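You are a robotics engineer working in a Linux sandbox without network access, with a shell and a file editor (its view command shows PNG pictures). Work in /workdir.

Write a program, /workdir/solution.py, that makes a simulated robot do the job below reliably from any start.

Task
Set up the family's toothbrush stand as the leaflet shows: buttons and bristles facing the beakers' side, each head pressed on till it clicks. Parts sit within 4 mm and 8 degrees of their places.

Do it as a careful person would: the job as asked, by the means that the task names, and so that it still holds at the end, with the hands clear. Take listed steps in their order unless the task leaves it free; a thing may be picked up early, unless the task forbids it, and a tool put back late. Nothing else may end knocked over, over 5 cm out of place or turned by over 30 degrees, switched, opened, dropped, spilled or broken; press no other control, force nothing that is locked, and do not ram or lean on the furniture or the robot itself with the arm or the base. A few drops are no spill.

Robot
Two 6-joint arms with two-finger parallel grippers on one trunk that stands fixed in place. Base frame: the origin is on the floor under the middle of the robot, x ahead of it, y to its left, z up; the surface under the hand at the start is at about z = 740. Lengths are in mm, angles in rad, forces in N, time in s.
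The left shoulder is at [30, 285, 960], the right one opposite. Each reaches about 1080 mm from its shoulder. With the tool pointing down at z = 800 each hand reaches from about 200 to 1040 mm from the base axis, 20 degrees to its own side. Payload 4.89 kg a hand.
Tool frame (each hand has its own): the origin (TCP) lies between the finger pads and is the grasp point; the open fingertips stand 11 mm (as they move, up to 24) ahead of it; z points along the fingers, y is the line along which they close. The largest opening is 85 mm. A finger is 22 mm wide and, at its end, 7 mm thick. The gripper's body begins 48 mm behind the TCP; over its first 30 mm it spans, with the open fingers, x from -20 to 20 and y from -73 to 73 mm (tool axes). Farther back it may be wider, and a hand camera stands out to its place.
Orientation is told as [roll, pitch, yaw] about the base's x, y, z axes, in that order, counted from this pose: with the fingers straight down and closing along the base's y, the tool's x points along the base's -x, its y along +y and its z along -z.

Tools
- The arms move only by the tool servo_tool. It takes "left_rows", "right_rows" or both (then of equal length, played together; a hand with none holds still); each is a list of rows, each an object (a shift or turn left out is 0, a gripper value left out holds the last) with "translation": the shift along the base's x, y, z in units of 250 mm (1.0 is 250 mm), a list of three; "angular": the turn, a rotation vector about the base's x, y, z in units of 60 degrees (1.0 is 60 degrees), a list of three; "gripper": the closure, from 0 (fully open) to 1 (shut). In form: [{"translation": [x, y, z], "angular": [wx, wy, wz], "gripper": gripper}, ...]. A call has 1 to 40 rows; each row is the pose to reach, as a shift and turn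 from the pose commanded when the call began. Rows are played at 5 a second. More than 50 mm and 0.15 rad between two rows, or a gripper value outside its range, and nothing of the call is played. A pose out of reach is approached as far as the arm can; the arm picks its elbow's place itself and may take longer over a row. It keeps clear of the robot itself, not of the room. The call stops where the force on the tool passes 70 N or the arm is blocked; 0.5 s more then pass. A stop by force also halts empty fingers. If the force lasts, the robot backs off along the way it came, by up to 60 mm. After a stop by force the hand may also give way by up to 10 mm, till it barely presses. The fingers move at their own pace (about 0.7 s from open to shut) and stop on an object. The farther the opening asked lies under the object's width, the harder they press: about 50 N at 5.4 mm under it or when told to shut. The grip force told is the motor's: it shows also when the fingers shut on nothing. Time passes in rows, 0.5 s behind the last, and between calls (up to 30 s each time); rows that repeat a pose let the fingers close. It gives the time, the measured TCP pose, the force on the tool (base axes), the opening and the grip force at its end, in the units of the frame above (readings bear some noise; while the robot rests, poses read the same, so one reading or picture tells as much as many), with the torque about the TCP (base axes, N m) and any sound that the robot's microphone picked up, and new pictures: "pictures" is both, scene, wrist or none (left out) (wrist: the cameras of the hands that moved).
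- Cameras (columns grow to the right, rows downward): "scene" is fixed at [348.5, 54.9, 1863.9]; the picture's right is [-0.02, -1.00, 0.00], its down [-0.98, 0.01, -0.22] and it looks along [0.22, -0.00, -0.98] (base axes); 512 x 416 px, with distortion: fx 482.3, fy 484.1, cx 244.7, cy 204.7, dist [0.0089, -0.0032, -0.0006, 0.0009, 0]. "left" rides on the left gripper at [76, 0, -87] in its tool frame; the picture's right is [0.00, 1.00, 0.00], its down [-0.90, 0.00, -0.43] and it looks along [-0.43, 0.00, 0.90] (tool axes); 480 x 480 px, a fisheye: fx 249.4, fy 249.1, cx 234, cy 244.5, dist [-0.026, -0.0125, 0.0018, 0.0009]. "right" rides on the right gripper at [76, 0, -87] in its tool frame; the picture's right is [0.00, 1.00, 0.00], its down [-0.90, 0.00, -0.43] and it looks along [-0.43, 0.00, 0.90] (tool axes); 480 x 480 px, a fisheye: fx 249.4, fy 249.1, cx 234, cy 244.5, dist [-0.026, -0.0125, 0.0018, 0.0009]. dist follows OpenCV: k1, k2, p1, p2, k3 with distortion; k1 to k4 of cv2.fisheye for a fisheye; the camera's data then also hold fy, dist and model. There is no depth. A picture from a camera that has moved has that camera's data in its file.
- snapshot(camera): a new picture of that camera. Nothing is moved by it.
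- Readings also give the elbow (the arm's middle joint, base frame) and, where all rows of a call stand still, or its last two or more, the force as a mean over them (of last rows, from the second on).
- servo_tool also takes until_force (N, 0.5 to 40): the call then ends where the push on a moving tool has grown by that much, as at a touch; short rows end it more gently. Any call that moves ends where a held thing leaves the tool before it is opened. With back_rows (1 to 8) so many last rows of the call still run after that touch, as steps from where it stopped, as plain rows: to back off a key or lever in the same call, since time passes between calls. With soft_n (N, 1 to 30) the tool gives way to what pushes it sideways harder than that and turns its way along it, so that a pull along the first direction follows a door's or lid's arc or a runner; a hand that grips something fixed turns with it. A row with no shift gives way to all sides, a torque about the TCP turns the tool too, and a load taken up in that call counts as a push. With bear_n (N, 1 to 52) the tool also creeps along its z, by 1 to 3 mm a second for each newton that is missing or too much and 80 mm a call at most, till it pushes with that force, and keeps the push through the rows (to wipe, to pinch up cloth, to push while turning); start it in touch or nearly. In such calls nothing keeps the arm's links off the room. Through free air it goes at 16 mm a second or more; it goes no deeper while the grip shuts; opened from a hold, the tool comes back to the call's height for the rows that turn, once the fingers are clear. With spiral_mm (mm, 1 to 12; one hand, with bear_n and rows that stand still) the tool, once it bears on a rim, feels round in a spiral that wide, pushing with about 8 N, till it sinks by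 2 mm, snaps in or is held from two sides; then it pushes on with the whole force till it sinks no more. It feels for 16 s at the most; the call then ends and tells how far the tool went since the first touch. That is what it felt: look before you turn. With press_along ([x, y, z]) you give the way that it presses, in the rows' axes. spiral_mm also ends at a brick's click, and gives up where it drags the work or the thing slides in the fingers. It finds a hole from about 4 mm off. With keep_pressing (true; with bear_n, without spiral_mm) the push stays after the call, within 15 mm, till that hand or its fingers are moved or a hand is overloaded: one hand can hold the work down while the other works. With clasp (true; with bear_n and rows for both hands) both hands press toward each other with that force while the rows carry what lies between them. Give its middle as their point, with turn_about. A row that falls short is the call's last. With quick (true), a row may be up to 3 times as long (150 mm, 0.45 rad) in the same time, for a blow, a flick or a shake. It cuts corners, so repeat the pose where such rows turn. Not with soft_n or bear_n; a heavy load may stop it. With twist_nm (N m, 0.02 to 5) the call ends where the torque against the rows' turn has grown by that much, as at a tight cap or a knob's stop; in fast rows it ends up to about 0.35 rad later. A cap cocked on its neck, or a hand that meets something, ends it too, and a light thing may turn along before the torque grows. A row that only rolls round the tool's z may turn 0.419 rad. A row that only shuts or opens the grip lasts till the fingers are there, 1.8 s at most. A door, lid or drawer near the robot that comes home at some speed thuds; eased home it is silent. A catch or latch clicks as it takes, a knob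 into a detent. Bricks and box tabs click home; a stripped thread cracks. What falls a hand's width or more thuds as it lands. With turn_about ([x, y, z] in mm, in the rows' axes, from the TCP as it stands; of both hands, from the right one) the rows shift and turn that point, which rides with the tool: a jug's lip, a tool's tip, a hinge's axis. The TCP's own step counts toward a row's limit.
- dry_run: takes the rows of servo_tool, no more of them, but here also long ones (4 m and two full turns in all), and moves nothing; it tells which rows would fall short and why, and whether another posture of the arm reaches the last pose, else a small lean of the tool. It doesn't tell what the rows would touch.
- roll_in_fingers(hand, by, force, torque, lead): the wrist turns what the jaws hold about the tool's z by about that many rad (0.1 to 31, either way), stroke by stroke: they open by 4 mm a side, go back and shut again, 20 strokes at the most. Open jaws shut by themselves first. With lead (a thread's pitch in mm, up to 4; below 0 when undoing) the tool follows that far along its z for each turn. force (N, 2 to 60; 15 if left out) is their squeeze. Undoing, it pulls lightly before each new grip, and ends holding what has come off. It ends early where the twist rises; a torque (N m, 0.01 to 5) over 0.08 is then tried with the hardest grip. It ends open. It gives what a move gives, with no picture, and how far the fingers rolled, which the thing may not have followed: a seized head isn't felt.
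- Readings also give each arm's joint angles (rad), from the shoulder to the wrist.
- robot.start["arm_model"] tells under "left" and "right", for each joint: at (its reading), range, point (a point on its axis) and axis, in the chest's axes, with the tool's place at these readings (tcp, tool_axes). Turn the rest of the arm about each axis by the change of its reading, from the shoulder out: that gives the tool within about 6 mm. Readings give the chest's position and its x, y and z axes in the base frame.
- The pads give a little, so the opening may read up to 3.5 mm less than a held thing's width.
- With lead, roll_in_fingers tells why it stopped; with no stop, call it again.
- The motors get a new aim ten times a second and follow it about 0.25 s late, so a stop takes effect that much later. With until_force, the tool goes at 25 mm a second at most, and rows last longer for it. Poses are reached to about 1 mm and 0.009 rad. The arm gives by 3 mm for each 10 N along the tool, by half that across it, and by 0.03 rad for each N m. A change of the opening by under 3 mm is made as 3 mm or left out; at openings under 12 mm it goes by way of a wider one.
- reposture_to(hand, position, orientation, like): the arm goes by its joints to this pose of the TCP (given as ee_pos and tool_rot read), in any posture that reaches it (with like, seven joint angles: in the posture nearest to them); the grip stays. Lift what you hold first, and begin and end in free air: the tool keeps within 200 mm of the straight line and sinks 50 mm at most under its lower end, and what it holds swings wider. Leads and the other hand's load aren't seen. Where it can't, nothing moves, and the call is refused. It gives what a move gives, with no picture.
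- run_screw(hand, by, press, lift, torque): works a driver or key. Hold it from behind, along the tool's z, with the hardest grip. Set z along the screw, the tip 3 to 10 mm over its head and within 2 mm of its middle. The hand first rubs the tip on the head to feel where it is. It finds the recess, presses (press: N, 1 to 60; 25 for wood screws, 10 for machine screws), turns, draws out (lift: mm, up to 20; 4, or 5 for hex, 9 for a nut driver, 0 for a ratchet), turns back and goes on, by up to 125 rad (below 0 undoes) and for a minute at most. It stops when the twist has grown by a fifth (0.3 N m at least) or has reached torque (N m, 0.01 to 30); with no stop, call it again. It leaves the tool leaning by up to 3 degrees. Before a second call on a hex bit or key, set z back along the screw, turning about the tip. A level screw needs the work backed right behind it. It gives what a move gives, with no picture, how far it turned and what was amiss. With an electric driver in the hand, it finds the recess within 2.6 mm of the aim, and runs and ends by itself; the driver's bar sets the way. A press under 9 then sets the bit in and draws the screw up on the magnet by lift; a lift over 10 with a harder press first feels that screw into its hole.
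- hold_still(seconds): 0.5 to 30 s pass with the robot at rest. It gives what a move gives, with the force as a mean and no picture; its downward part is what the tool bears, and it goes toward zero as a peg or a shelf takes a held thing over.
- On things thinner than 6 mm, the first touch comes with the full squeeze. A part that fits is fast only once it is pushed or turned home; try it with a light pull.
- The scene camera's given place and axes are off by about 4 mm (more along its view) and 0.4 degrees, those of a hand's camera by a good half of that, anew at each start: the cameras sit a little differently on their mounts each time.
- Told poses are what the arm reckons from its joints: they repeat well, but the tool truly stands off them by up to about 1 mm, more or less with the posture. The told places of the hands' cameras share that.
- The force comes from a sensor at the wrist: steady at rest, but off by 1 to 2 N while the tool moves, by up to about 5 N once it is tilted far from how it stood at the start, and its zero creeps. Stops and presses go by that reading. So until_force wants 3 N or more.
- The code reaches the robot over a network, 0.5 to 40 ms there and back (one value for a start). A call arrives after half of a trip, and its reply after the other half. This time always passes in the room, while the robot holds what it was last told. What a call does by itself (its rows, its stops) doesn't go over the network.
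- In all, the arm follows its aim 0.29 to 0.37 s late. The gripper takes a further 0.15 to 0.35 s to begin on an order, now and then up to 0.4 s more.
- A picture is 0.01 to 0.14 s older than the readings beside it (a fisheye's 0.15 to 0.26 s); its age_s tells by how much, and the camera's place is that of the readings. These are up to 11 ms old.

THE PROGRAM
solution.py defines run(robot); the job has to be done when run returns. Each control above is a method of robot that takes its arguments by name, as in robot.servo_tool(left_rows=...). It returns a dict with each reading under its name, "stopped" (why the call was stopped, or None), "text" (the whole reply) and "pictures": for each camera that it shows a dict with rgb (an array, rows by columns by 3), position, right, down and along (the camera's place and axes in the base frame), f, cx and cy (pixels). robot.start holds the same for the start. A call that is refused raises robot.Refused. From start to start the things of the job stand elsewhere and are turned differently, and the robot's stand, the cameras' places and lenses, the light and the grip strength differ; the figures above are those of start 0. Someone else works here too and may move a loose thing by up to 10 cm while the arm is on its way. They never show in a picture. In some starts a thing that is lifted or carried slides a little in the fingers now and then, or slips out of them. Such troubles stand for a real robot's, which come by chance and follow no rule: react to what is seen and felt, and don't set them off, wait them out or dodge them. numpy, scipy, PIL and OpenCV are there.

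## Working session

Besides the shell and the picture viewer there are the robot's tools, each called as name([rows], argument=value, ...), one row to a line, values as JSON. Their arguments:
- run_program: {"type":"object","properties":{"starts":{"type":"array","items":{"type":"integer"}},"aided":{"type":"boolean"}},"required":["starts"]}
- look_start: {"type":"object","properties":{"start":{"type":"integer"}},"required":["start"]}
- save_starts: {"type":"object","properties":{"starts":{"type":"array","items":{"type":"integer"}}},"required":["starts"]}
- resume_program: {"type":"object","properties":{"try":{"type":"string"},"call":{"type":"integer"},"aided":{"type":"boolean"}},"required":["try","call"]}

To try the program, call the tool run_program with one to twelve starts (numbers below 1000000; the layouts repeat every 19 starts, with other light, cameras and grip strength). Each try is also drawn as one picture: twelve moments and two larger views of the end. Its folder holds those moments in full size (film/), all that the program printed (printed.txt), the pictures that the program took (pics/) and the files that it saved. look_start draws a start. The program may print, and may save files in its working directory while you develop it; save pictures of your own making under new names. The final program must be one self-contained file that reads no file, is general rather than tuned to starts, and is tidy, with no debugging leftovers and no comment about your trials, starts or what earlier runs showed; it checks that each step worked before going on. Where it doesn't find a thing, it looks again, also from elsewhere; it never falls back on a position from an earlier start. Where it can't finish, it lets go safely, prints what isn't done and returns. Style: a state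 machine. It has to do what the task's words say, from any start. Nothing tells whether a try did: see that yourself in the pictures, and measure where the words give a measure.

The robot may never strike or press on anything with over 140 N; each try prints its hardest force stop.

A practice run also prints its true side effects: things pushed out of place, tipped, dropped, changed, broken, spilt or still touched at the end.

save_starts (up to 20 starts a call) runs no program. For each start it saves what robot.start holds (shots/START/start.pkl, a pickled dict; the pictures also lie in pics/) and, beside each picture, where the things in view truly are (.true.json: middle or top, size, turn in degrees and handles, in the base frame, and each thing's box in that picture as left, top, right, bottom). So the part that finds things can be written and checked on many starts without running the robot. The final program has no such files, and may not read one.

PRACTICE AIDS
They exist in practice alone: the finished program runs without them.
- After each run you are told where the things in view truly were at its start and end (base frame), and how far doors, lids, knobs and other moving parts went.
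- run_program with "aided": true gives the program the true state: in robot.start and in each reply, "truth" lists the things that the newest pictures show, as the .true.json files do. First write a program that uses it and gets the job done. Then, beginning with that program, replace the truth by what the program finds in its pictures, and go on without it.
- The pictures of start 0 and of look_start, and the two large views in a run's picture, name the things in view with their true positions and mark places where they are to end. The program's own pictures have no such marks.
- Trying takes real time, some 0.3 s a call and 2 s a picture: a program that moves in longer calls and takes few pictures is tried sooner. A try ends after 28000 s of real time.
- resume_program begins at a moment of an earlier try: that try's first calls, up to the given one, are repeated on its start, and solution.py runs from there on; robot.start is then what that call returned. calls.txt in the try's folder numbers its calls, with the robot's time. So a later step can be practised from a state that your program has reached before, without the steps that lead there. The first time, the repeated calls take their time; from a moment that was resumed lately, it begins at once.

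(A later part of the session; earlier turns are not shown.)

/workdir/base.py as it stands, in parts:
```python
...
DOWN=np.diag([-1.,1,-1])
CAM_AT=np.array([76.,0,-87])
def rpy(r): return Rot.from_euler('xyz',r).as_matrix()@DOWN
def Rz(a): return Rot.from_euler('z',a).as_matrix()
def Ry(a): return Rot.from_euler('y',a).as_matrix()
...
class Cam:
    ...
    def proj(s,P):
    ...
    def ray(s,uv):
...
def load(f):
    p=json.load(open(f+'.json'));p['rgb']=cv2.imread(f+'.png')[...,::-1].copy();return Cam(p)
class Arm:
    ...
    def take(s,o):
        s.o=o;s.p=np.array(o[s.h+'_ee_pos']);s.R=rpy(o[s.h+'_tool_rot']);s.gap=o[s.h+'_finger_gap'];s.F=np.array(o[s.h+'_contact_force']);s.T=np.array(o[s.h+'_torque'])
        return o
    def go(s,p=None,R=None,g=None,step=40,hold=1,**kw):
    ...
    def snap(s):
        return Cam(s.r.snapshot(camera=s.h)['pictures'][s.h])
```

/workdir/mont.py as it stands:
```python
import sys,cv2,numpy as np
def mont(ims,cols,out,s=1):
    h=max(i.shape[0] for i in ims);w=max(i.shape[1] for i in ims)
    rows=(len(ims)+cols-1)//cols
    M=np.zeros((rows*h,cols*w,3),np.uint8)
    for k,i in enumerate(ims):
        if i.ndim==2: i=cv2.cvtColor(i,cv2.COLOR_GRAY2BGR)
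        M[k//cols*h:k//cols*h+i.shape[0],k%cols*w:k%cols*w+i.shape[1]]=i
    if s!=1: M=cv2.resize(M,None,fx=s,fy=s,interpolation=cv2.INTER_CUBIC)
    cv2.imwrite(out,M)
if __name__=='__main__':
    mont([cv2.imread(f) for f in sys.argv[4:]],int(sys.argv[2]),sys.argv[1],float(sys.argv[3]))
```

```bash
cd /workdir; ls -R runs/003_start0; cat runs/003_start0/calls.txt; python3 -c "
import cv2,glob
from mont import mont
mont([cv2.rotate(cv2.imread(f),cv2.ROTATE_180) for f in sorted(glob.glob('runs/003_start0/pics/*right.png'))[1:]],4,'v/a.png')
"
```

```text
runs/003_start0:
calls.txt
film
film.png
pics
printed.txt
solution.py

runs/003_start0/film:
00_0s.png
01_0s.png
02_6s.png
03_6s.png
04_6s.png
05_11s.png
06_11s.png
07_16s.png
08_16s.png
09_16s.png
10_16s.png
11_16s.png

runs/003_start0/pics:
000_left.json
000_left.png
000_right.json
000_right.png
000_scene.json
000_scene.png
003_right.json
003_right.png
006_right.json
006_right.png
008_right.json
008_right.png
010_right.json
010_right.png
013_right.json
013_right.png
015_right.json
015_right.png
017_right.json
017_right.png
1 1.5 s servo_tool
2 4.0 s servo_tool
3 4.0 s snapshot
4 5.5 s servo_tool
5 5.6 s snapshot
6 7.3 s servo_tool
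7 7.3 s snapshot
8 8.8 s servo_tool
9 8.8 s snapshot
10 10.5 s servo_tool
11 10.6 s snapshot
12 11.9 s servo_tool
13 11.9 s snapshot
14 13.6 s servo_tool
15 13.7 s snapshot
16 16.1 s servo_tool
```

View /workdir/v/a.png

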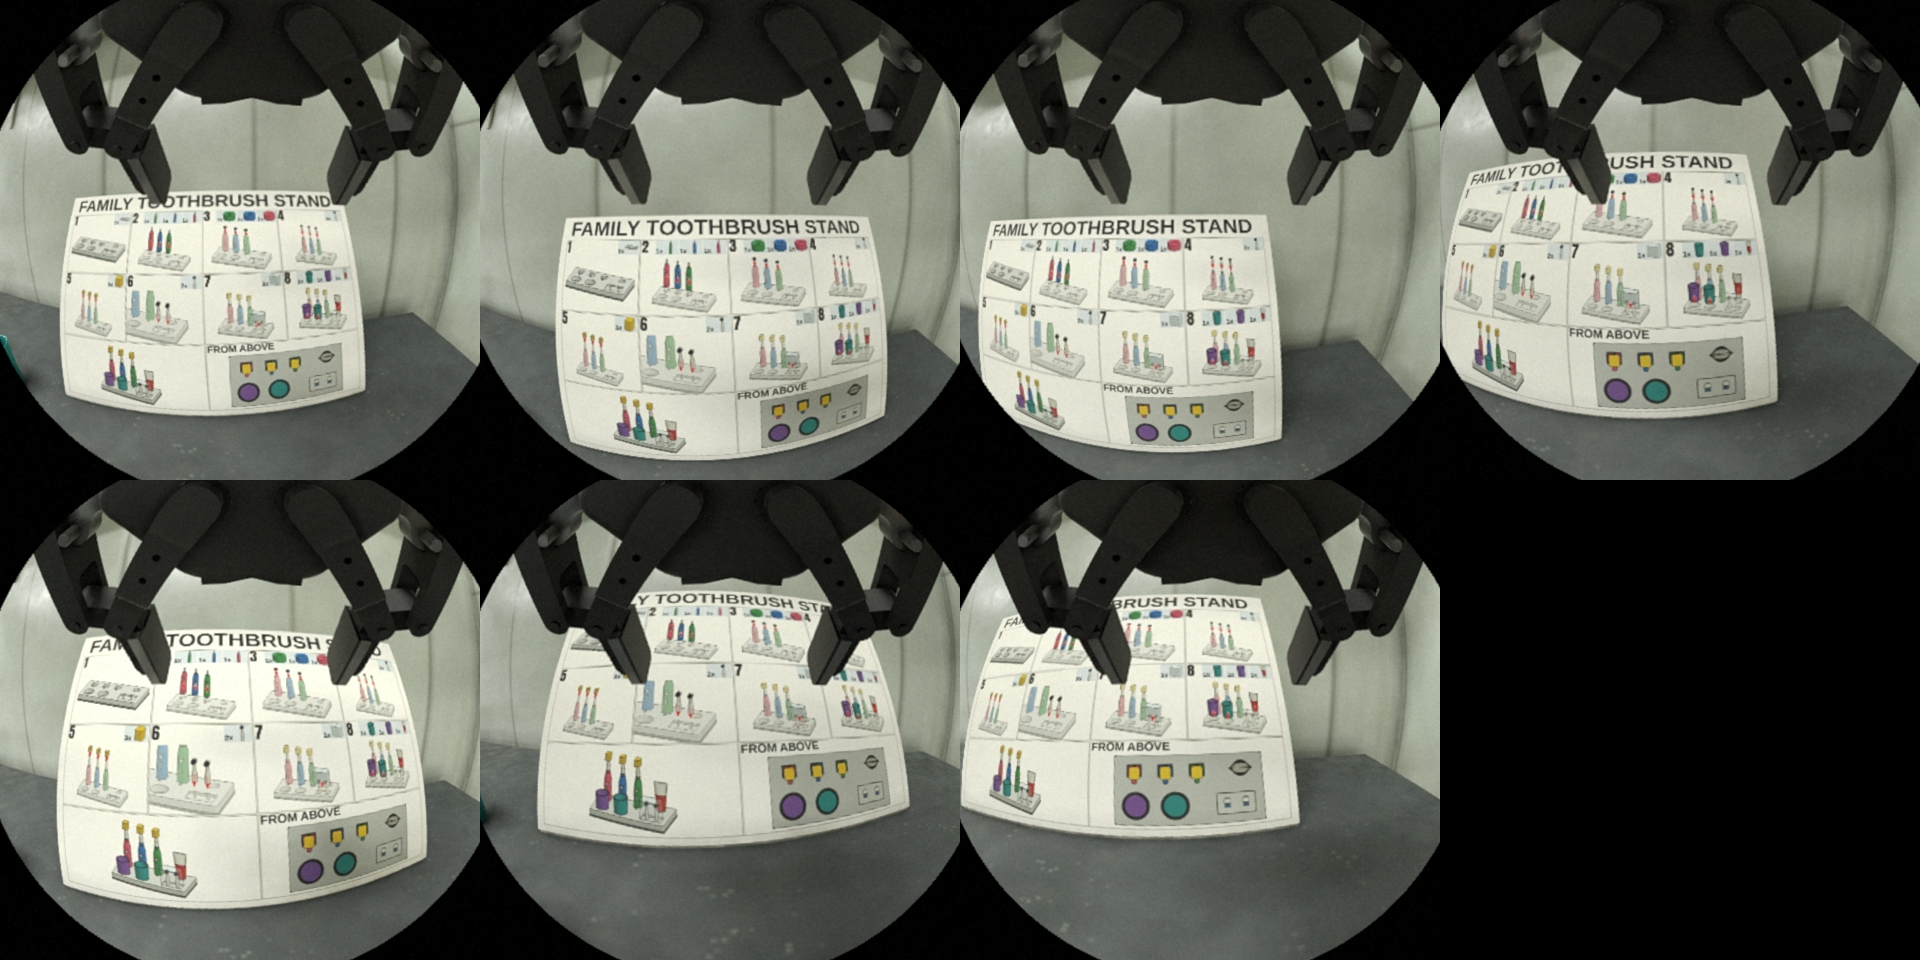

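View /workdir/runs/003_start0/film.png

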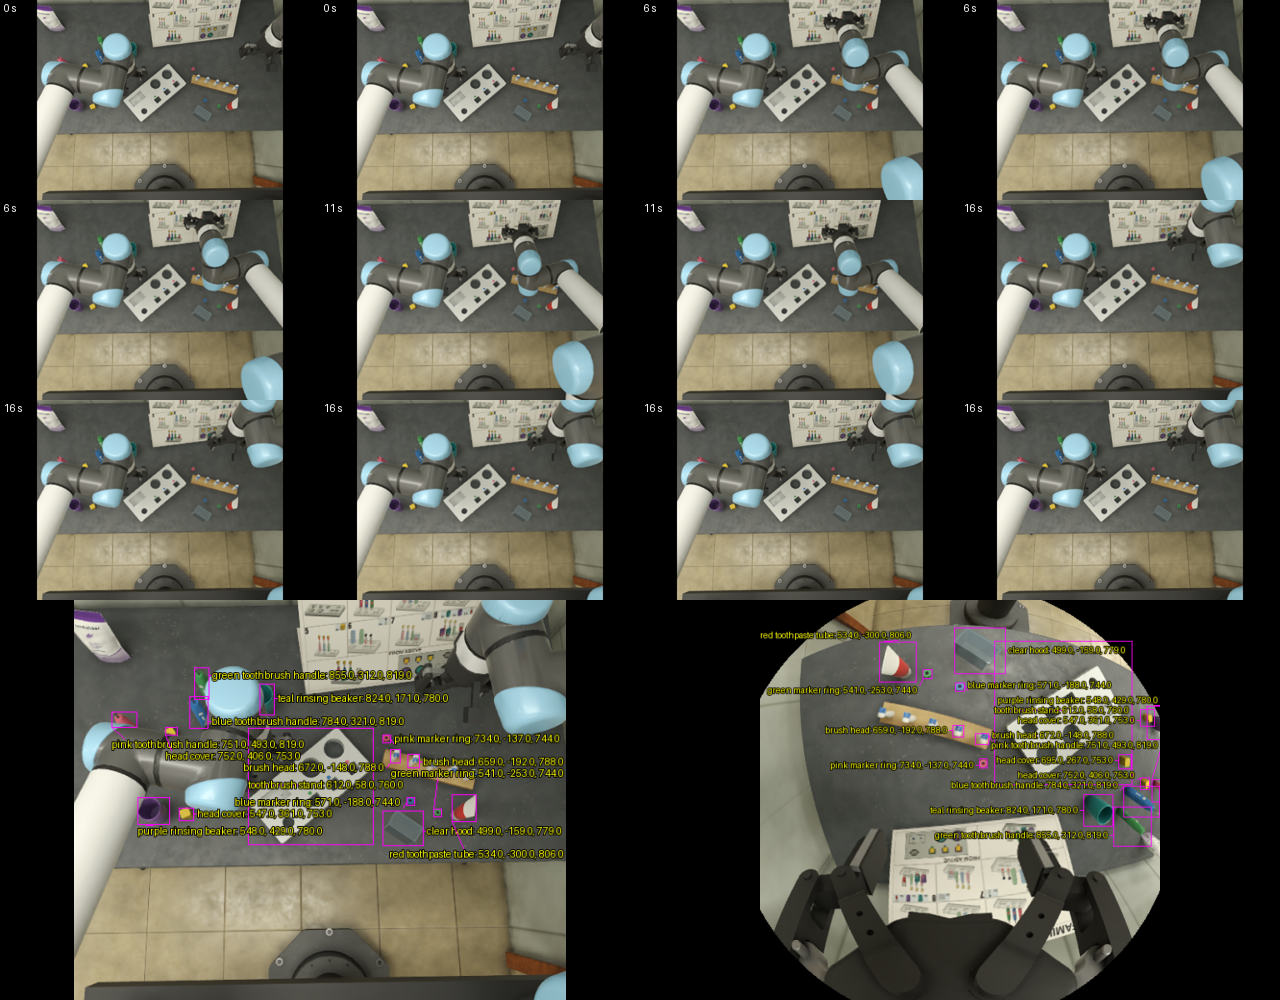

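```bash
cd /workdir; python3 -c "
from base import *
def tri(obs):
    A=np.zeros((3,3));b=np.zeros(3)
    for c,uv in obs:
        d=c.ray(479-np.array(uv,float));M=np.eye(3)-np.outer(d,d);A+=M;b+=M@c.p
    return np.linalg.solve(A,b)
L=lambda n:load('runs/003_start0/pics/%03d_right'%n)
print(tri([(L(3),(75,198)),(L(6),(567-480,218)),(L(8),(992-960,222))]))
print(tri([(L(6),(869-480,216)),(L(8),(1265-960,215)),(L(10),(1748-1440,154))]))
print(tri([(L(3),(66,394)),(L(13),(64,883-480)),(L(15),(538-480,829-480))]))
print(tri([(L(3),(365,391)),(L(10),(1777-1440,401)),(L(17),(1299-960,823-480))]))
"

```

```text
[1016.86177353   82.10518127 1001.54414445]
[1053.45831205 -340.24212065 1001.14405834]
[866.04087893  68.70478906 735.94927115]
[ 902.20980333 -352.94562811  744.46082399]
```

```bash
cd /workdir; cat > t1.py <<'E'
def run(robot):
    A=Arm(robot,'right')
    A.go([700,-200,1080])
    TL=np.array([1016.9,82.1,1001.5]);TR=np.array([1053.5,-340.2,1001.1]);BL=np.array([866,68.7,738.]);
    u=(TR-TL)/420;v=(BL-TL)/np.linalg.norm(BL-TL);n=np.cross(v,u);n/=np.linalg.norm(n)
    if n[0]>0:n=-n
    R=Rz(np.radians(5))@Ry(np.radians(-50))@DOWN
    first=True
    for b in (75,160,245):
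      for a in ((55,160,260,365) if b!=160 else (365,260,160,55)):
        P=TL+u*a+v*b
        tcp=P+n*42-v*(45 if b<200 else 62)
        A.go(tcp,R,g=0,until_force=None) if False else A.go(tcp,R,g=0)
        c=A.snap()
    A.go([700,-200,1080],DOWN)
E
cat base.py t1.py > solution.py
```

```text
(no output)
```

run_program(starts=[0])

```text
start 0: the program ran to its end; ended at 24 s after 26 calls; force stops 0; side effects: none; picture: runs/004_start0/film.png
truly, at the start (base frame, mm): toothbrush stand middle [612.0, 58.0, 760.0], turned 129.0 degrees; pink toothbrush handle middle [751.0, 493.0, 819.0], turned -99.0 degrees; pink marker ring middle [734.0, -137.0, 744.0], turned 141.0 degrees; head cover middle [547.0, 361.0, 753.0], turned 25.0 degrees; blue toothbrush handle middle [784.0, 321.0, 819.0], turned -64.0 degrees; blue marker ring middle [571.0, -188.0, 744.0], turned -80.0 degrees; head cover middle [695.0, 267.0, 753.0], turned -77.0 degrees; green toothbrush handle middle [855.0, 312.0, 819.0], turned -106.0 degrees; green marker ring middle [541.0, -253.0, 744.0], turned 99.0 degrees; head cover middle [752.0, 406.0, 753.0], turned 123.0 degrees; purple rinsing beaker middle [548.0, 429.0, 780.0], turned 78.0 degrees; teal rinsing beaker middle [824.0, 171.0, 780.0], turned -137.0 degrees; clear hood middle [499.0, -159.0, 779.0], turned 54.0 degrees; red toothpaste tube middle [534.0, -300.0, 806.0], turned -10.0 degrees; brush head middle [672.0, -148.0, 788.0], turned -106.0 degrees; brush head middle [659.0, -192.0, 788.0], turned -106.0 degrees
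truly, at the end (base frame, mm): toothbrush stand middle [612.0, 58.0, 760.0], turned 129.0 degrees; pink toothbrush handle middle [751.0, 493.0, 819.0], turned -99.0 degrees; pink marker ring middle [734.0, -137.0, 744.0], turned 141.0 degrees; head cover middle [547.0, 361.0, 753.0], turned 25.0 degrees; blue toothbrush handle middle [784.0, 321.0, 819.0], turned -64.0 degrees; blue marker ring middle [571.0, -188.0, 744.0], turned -80.0 degrees; head cover middle [695.0, 267.0, 753.0], turned -77.0 degrees; green toothbrush handle middle [855.0, 312.0, 819.0], turned -106.0 degrees; green marker ring middle [541.0, -253.0, 744.0], turned 99.0 degrees; head cover middle [752.0, 406.0, 753.0], turned 123.0 degrees; purple rinsing beaker middle [548.0, 429.0, 780.0], turned 78.0 degrees; teal rinsing beaker middle [824.0, 171.0, 780.0], turned -137.0 degrees; clear hood middle [499.0, -159.0, 779.0], turned 54.0 degrees; red toothpaste tube middle [534.0, -300.0, 806.0], turned -10.0 degrees; brush head middle [672.0, -148.0, 788.0], turned -106.0 degrees; brush head middle [659.0, -192.0, 788.0], turned -106.0 degrees
```

```bash
cd /workdir; cat > lf.py <<'E'
from base import *
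import glob
from mont import mont
TL=np.array([1016.9,82.1,1001.5]);TR=np.array([1053.5,-340.2,1001.1]);BL=np.array([866,68.7,738.]);
u=(TR-TL)/420;v=(BL-TL)/np.linalg.norm(BL-TL)
fs=sorted(glob.glob('runs/004_start0/pics/*right.png'))[1:]
k=0;out=[]
for b in (75,160,245):
  row=[]
  for a in ((55,160,260,365) if b!=160 else (365,260,160,55)):
    c=load(fs[k][:-4]);k+=1
    aa,bb=np.meshgrid(np.arange(-65,65,.15)+a,np.arange(-50,55,.15)+b)
    uv=c.proj(TL+aa[...,None]*u+bb[...,None]*v).astype(np.float32)
    row.append(cv2.remap(c.rgb[...,::-1],uv[...,0],uv[...,1],cv2.INTER_LANCZOS4))
  if b==160:row=row[::-1]
  mont(row,2,f'v/l{b}.png')
E
python3 lf.py
```

```text
(no output)
```

View /workdir/v/l75.png

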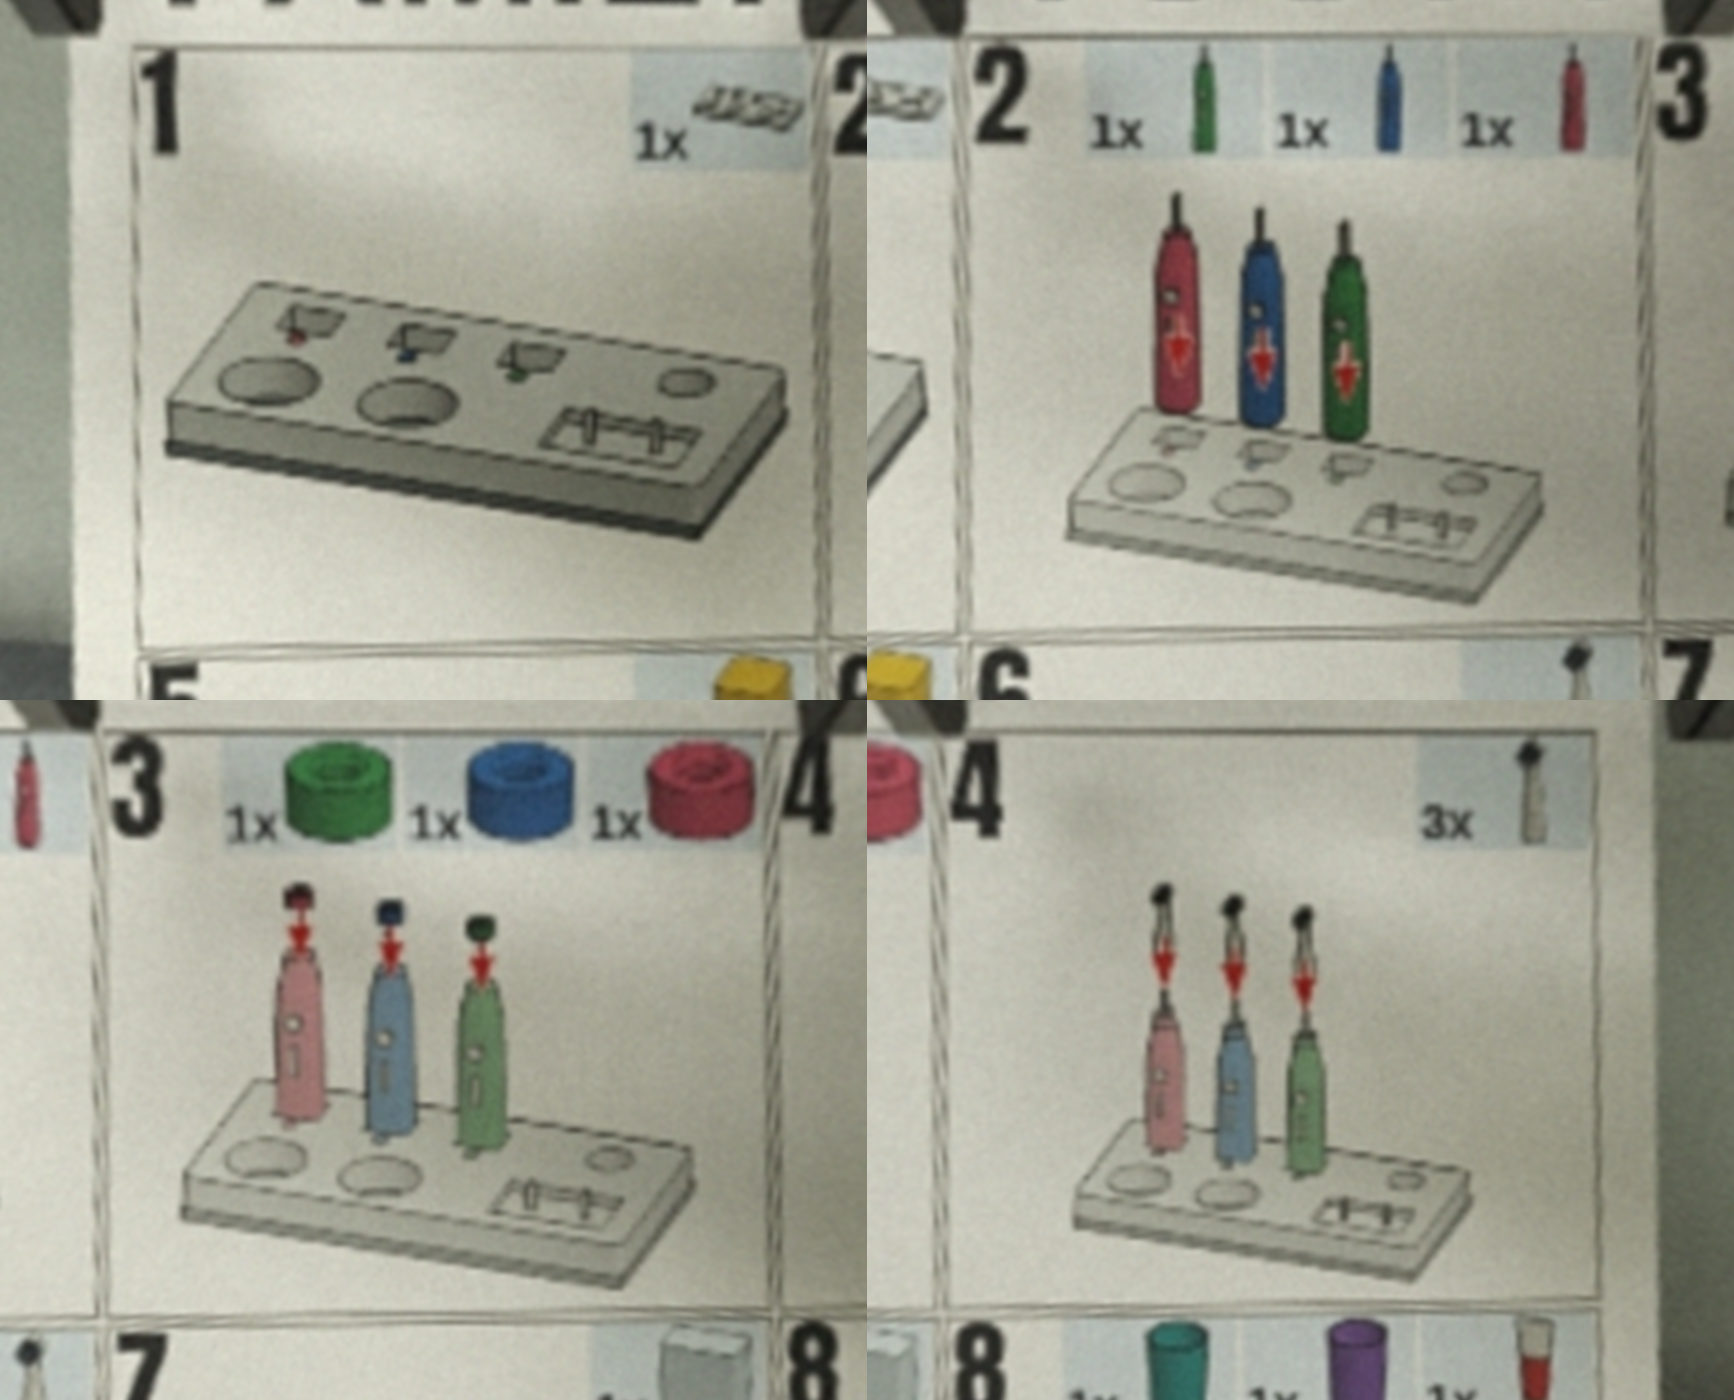

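View /workdir/v/l160.png

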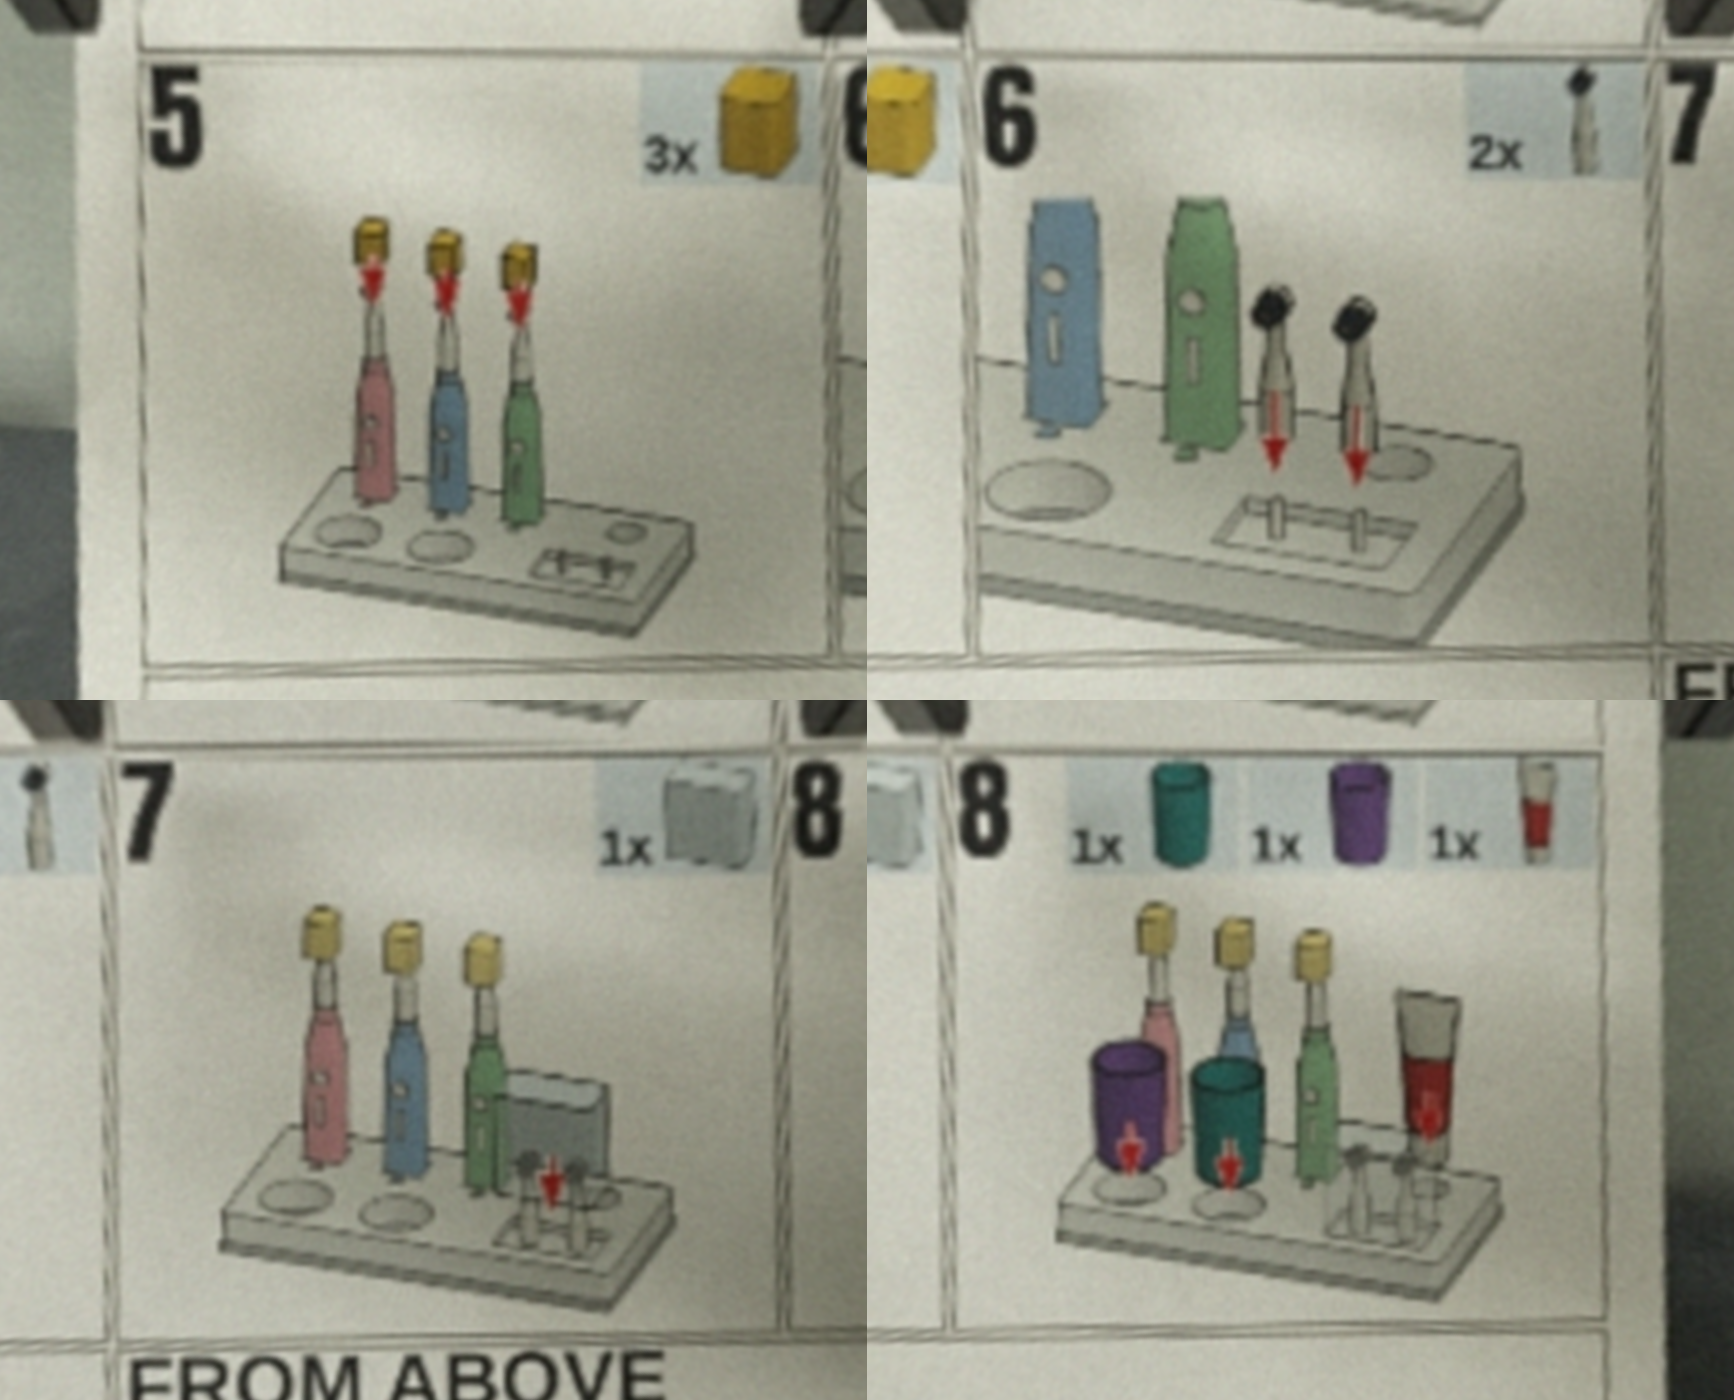

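View /workdir/v/l245.png

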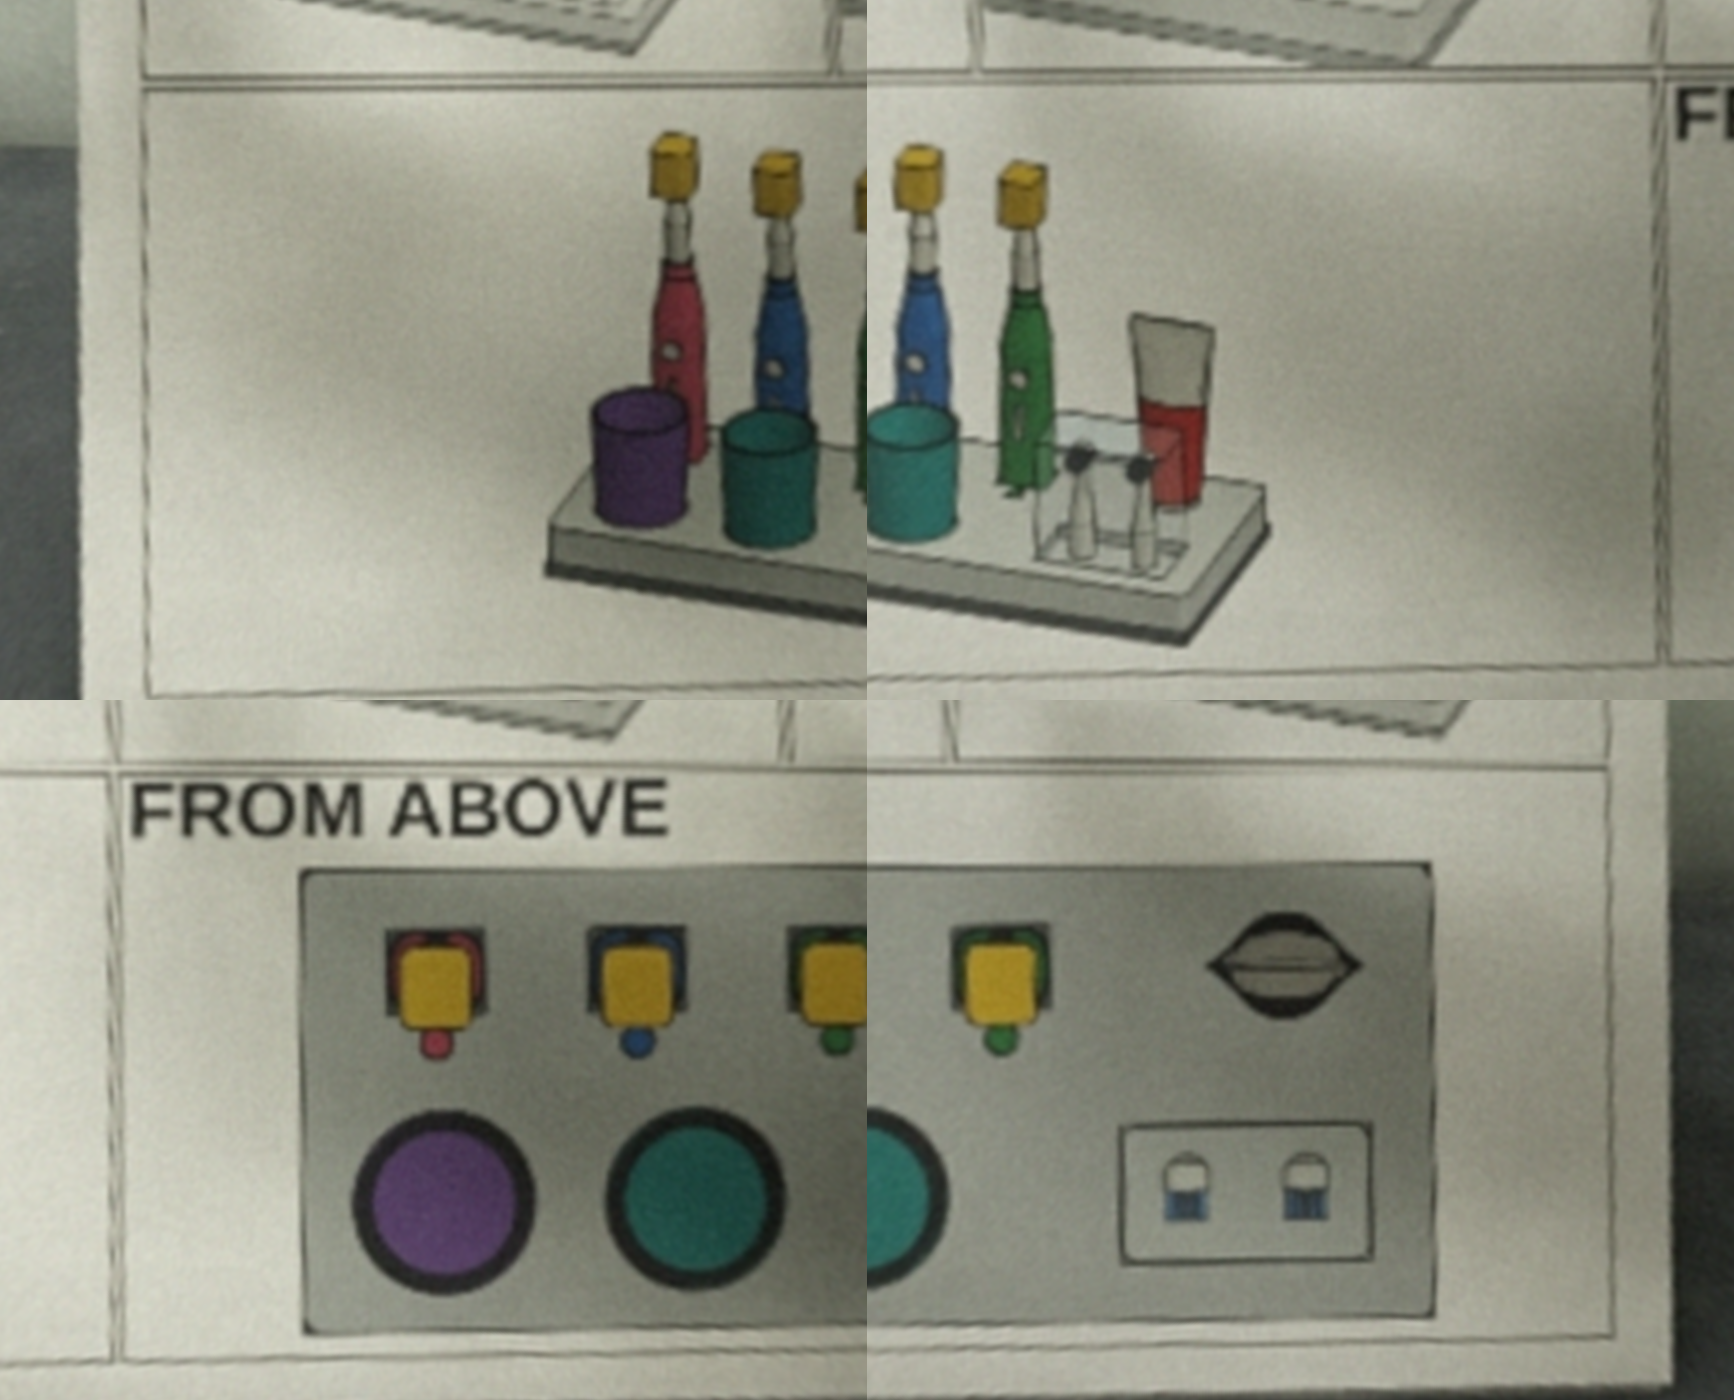

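```bash
cd /workdir
python3 -c "
from base import *
np.set_printoptions(precision=4,suppress=True,linewidth=200)
for s in range(0,19,2):
  st=pickle.load(open(f'shots/{s}/start.pkl','rb'))
  for h in ('left','right'):
    c=Cam(st['pictures'][h]);R=rpy(st[h+'_tool_rot']);m=st['arm_model'][h]
    print(s,h,R.T@(c.p-st[h+'_ee_pos']),(c.R@R)[2],c.fx,c.cx,c.cy,c.d, np.array(m['tcp'])+[0,0,960]-st[h+'_ee_pos'])
"; head -30 runs/003_start0/printed.txt | tail -14
```

```text
0 left [ 76.0257  -0.0524 -87.2522] [-0.4296  0.001   0.903 ] 249.4 234.0 244.5 [-0.026  -0.0125  0.0018  0.0009] [0.  0.2 0. ]
0 right [ 76.2      0.1252 -87.4004] [-0.4306  0.0007  0.9026] 249.4 234.0 244.5 [-0.026  -0.0125  0.0018  0.0009] [0.1 0.1 0. ]
2 left [ 76.3   0.  -87.5] [-0.4292 -0.0004  0.9032] 249.4 234.0 244.5 [-0.026  -0.0125  0.0018  0.0009] [-0.2  0.2  0.2]
2 right [ 76.3252   0.0502 -87.4537] [-0.4284  0.0008  0.9036] 249.4 234.0 244.5 [-0.026  -0.0125  0.0018  0.0009] [0.2 0.1 0.2]
4 left [ 76.3254  -0.3    -87.3528] [-0.4306 -0.0003  0.9025] 249.4 234.0 244.5 [-0.026  -0.0125  0.0018  0.0009] [-0.1  0.  -0.1]
4 right [ 76.1   0.  -87.4] [-0.4307 -0.0005  0.9025] 249.4 234.0 244.5 [-0.026  -0.0125  0.0018  0.0009] [0.  0.  0.1]
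6 left [ 76.374   -0.3    -86.9474] [-0.4317  0.001   0.902 ] 249.4 234.0 244.5 [-0.026  -0.0125  0.0018  0.0009] [ 0.   0.1 -0.3]
6 right [ 75.7992   0.277  -87.3007] [-0.4307  0.0005  0.9025] 249.4 234.0 244.5 [-0.026  -0.0125  0.0018  0.0009] [0.2 0.1 0. ]
8 left [ 76.2996  -0.2526 -87.2   ] [-0.4306  0.0012  0.9025] 249.4 234.0 244.5 [-0.026  -0.0125  0.0018  0.0009] [-0.1  0.2  0. ]
8 right [ 75.8  -0.1 -87.4] [-0.4297  0.0013  0.903 ] 249.4 234.0 244.5 [-0.026  -0.0125  0.0018  0.0009] [0.3 0.1 0. ]
10 left [ 76.4259  -0.1532 -87.053 ] [-0.4303 -0.0018  0.9027] 249.4 234.0 244.5 [-0.026  -0.0125  0.0018  0.0009] [-0.1  0.1 -0.2]
10 right [ 76.3253  -0.153  -87.3528] [-0.4301 -0.0012  0.9028] 249.4 234.0 244.5 [-0.026  -0.0125  0.0018  0.0009] [ 0.   0.2 -0.1]
12 left [ 76.   -0.1 -87.1] [-0.4298  0.0003  0.9029] 249.4 234.0 244.5 [-0.026  -0.0125  0.0018  0.0009] [ 0.1  0.1 -0.2]
12 right [ 76.2   0.  -87.3] [-0.4303  0.0006  0.9027] 249.4 234.0 244.5 [-0.026  -0.0125  0.0018  0.0009] [-0.1 -0.1  0. ]
14 left [ 76.1252  -0.2052 -87.3524] [-0.4299  0.0011  0.9029] 249.4 234.0 244.5 [-0.026  -0.0125  0.0018  0.0009] [ 0.   0.1 -0.1]
14 right [ 76.2  -0.1 -87.6] [-0.4304  0.0013  0.9026] 249.4 234.0 244.5 [-0.026  -0.0125  0.0018  0.0009] [0.2 0.1 0.3]
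16 left [ 76.2254  -0.2    -87.3526] [-0.4298 -0.0001  0.9029] 249.4 234.0 244.5 [-0.026  -0.0125  0.0018  0.0009] [-0.1  0.2  0.1]
16 right [ 76.4747   0.1474 -87.0472] [-0.4312  0.0013  0.9023] 249.4 234.0 244.5 [-0.026  -0.0125  0.0018  0.0009] [ 0.1  0.2 -0.2]
18 left [ 76.9  -0.1 -87.3] [-0.4304 -0.0026  0.9026] 249.4 234.0 244.5 [-0.026  -0.0125  0.0018  0.0009] [-0.4  0.1  0. ]
18 right [ 76.2     -0.0748 -87.4   ] [-0.4302 -0.0018  0.9027] 249.4 234.0 244.5 [-0.026  -0.0125  0.0018  0.0009] [ 0.1  0.1 -0.1]
right_elbow: [274.0, -376.1, 1325.0]
right joints allow a turn about the tool's z of: [2.967, -3.142]
chest position: [-0.1, -0.0, 959.8]
chest axes: [[1.0, 0.0, 0.0001], [0.0, 1.0, 0.0], [-0.0001, 0.0, 1.0]]
[ 684.4 -190.3  998.2] [ 9.85922431e-01  5.86840426e-04 -1.67202321e-01]
t: 5.5
left_ee_pos: [615.0, 159.6, 1001.3]
left_tool_rot: [0.0, -0.002, 0.0]
left_contact_force: [0.2, -0.2, 0.1]
left_torque: [0.02, 0.03, 0.0]
left_finger_gap: 85.1
left_grip_force: 0.1
left_joint angles: [0.218, 0.3, 0.0, 1.588, 1.89, 1.571, 0.218]
left_elbow: [180.9, 386.2, 1365.9]
```

```bash
cd /workdir; cat > t1.py <<'E'
def run(robot):
    L=Arm(robot,'left');Rr=Arm(robot,'right')
    log=[]
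    def view(A,P,yaw,dist,elev,pitch=0):
        # camera looks at P from the azimuth opposite to yaw
        R=Rz(np.radians(yaw))@Ry(np.radians(-pitch))@DOWN
        d=Rz(np.radians(yaw))@np.array([np.cos(np.radians(elev)),0,-np.sin(np.radians(elev))])
        A.go(np.array(P)-d*dist-R@CAM_AT,R,hold=3)
        A.snap()
    # small steps
    for d in (0,0,.3,.3,.3,-.3,-.3,1,-1):
        o=robot.servo_tool(left_rows=[dict(translation=[d/250,d/250,0])]*3);print(d,o['left_ee_pos'],o['left_tool_rot'],o['t'])
    L.take(o)
    Rr.go([600,-450,1076])
    S=[612,58,768]
    for yaw in (0,-60,-120,-60,0,60,120,60):
        view(L,S,yaw,250,75)
    for P in ([562,120,768],[662,-4,768]):
        for yaw in (39,-51):
            view(L,P,yaw,180,65)
    L.go([600,300,1000],DOWN)
    view(L,[751,493,860],-9,130,25,25)
    view(L,[751,493,790],-9,170,40,10)
    L.go([600,400,1050],DOWN)
    view(L,[751,493,870],81,150,35,10)
    L.go([600,400,1050],DOWN)
    view(L,[548,429,780],0,200,50,0)
    L.go([500,400,1050],DOWN)
    Rr.go([600,-250,1050],DOWN)
    view(Rr,[646,-236,795],-16,130,35,15)
    Rr.go([600,-250,1000],DOWN)
    view(Rr,[620,-325,795],74,130,35,15)
    Rr.go([600,-250,1000],DOWN)
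    view(Rr,[646,-236,795],-16,160,75,0)
    Rr.go([600,-250,1050],DOWN)
    view(Rr,[534,-300,806],-10,220,45,0)
    view(Rr,[534,-300,806],80,220,45,0)
    view(Rr,[499,-159,779],54,200,55,0)
    view(Rr,[499,-159,779],-36,200,55,0)
    Rr.go([600,-250,1050],DOWN)
E
cat base.py t1.py > solution.py
```

```text
(no output)
```

run_program(starts=[0], aided=true)

```text
start 0: the program ran to its end; ended at 104 s after 65 calls; force stops 0; side effects: none; picture: runs/005_start0/film.png
truly, at the start (base frame, mm): toothbrush stand middle [612.0, 58.0, 760.0], turned 129.0 degrees; pink toothbrush handle middle [751.0, 493.0, 819.0], turned -99.0 degrees; pink marker ring middle [734.0, -137.0, 744.0], turned 141.0 degrees; head cover middle [547.0, 361.0, 753.0], turned 25.0 degrees; blue toothbrush handle middle [784.0, 321.0, 819.0], turned -64.0 degrees; blue marker ring middle [571.0, -188.0, 744.0], turned -80.0 degrees; head cover middle [695.0, 267.0, 753.0], turned -77.0 degrees; green toothbrush handle middle [855.0, 312.0, 819.0], turned -106.0 degrees; green marker ring middle [541.0, -253.0, 744.0], turned 99.0 degrees; head cover middle [752.0, 406.0, 753.0], turned 123.0 degrees; purple rinsing beaker middle [548.0, 429.0, 780.0], turned 78.0 degrees; teal rinsing beaker middle [824.0, 171.0, 780.0], turned -137.0 degrees; clear hood middle [499.0, -159.0, 779.0], turned 54.0 degrees; red toothpaste tube middle [534.0, -300.0, 806.0], turned -10.0 degrees; brush head middle [672.0, -148.0, 788.0], turned -106.0 degrees; brush head middle [659.0, -192.0, 788.0], turned -106.0 degrees
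truly, at the end (base frame, mm): toothbrush stand middle [612.0, 58.0, 760.0], turned 129.0 degrees; pink toothbrush handle middle [751.0, 493.0, 819.0], turned -99.0 degrees; pink marker ring middle [734.0, -137.0, 744.0], turned 141.0 degrees; head cover middle [547.0, 361.0, 753.0], turned 25.0 degrees; blue toothbrush handle middle [784.0, 321.0, 819.0], turned -64.0 degrees; blue marker ring middle [571.0, -188.0, 744.0], turned -80.0 degrees; head cover middle [695.0, 267.0, 753.0], turned -77.0 degrees; green toothbrush handle middle [855.0, 312.0, 819.0], turned -106.0 degrees; green marker ring middle [541.0, -253.0, 744.0], turned 99.0 degrees; head cover middle [752.0, 406.0, 753.0], turned 123.0 degrees; purple rinsing beaker middle [548.0, 429.0, 780.0], turned 78.0 degrees; teal rinsing beaker middle [824.0, 171.0, 780.0], turned -137.0 degrees; clear hood middle [499.0, -159.0, 779.0], turned 54.0 degrees; red toothpaste tube middle [510.0, -294.0, 752.0], turned 14.0 degrees; brush head middle [672.0, -147.0, 788.0], turned -106.0 degrees; brush head middle [660.0, -192.0, 788.0], turned -95.0 degrees
0 [615.0, 159.6, 1001.3] [0.0, 0.0, 0.0] 1.3
0 [615.0, 159.6, 1001.3] [0.0, 0.0, -0.002] 2.6
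0.3 [615.0, 159.6, 1001.3] [0.0, -0.002, 0.0] 3.9
0.3 [615.9, 160.5, 1001.4] [0.0, 0.0, -0.002] 5.2
0.3 [615.9, 160.5, 1001.4] [0.0, 0.0, -0.002] 6.5
-0.3 [615.9, 160.5, 1001.4] [0.0, 0.0, -0.002] 7.7
-0.3 [615.9, 160.5, 1001.4] [0.0, 0.0, -0.002] 9.0
1 [615.9, 160.5, 1001.4] [0.0, -0.002, -0.002] 10.3
-1 [615.9, 160.5, 1001.4] [0.0, -0.002, -0.002] 11.6
```

```bash
cd /workdir; ls runs/005_start0/pics/*.png | tr '\n' ' '; python3 -c "
import cv2,glob
from mont import mont
fs=sorted(glob.glob('runs/005_start0/pics/*t.png'))[2:]
mont([cv2.imread(f) for f in fs[:12]],4,'v/a.png')
mont([cv2.imread(f) for f in fs[12:]],4,'v/b.png')
"
```

```text
runs/005_start0/pics/000_left.png runs/005_start0/pics/000_right.png runs/005_start0/pics/000_scene.png runs/005_start0/pics/015_left.png runs/005_start0/pics/017_left.png runs/005_start0/pics/020_left.png runs/005_start0/pics/022_left.png runs/005_start0/pics/025_left.png runs/005_start0/pics/027_left.png runs/005_start0/pics/030_left.png runs/005_start0/pics/032_left.png runs/005_start0/pics/035_left.png runs/005_start0/pics/037_left.png runs/005_start0/pics/040_left.png runs/005_start0/pics/042_left.png runs/005_start0/pics/046_left.png runs/005_start0/pics/048_left.png runs/005_start0/pics/052_left.png runs/005_start0/pics/056_left.png runs/005_start0/pics/061_right.png runs/005_start0/pics/065_right.png runs/005_start0/pics/069_right.png runs/005_start0/pics/072_right.png runs/005_start0/pics/075_right.png runs/005_start0/pics/077_right.png runs/005_start0/pics/080_right.png 
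```

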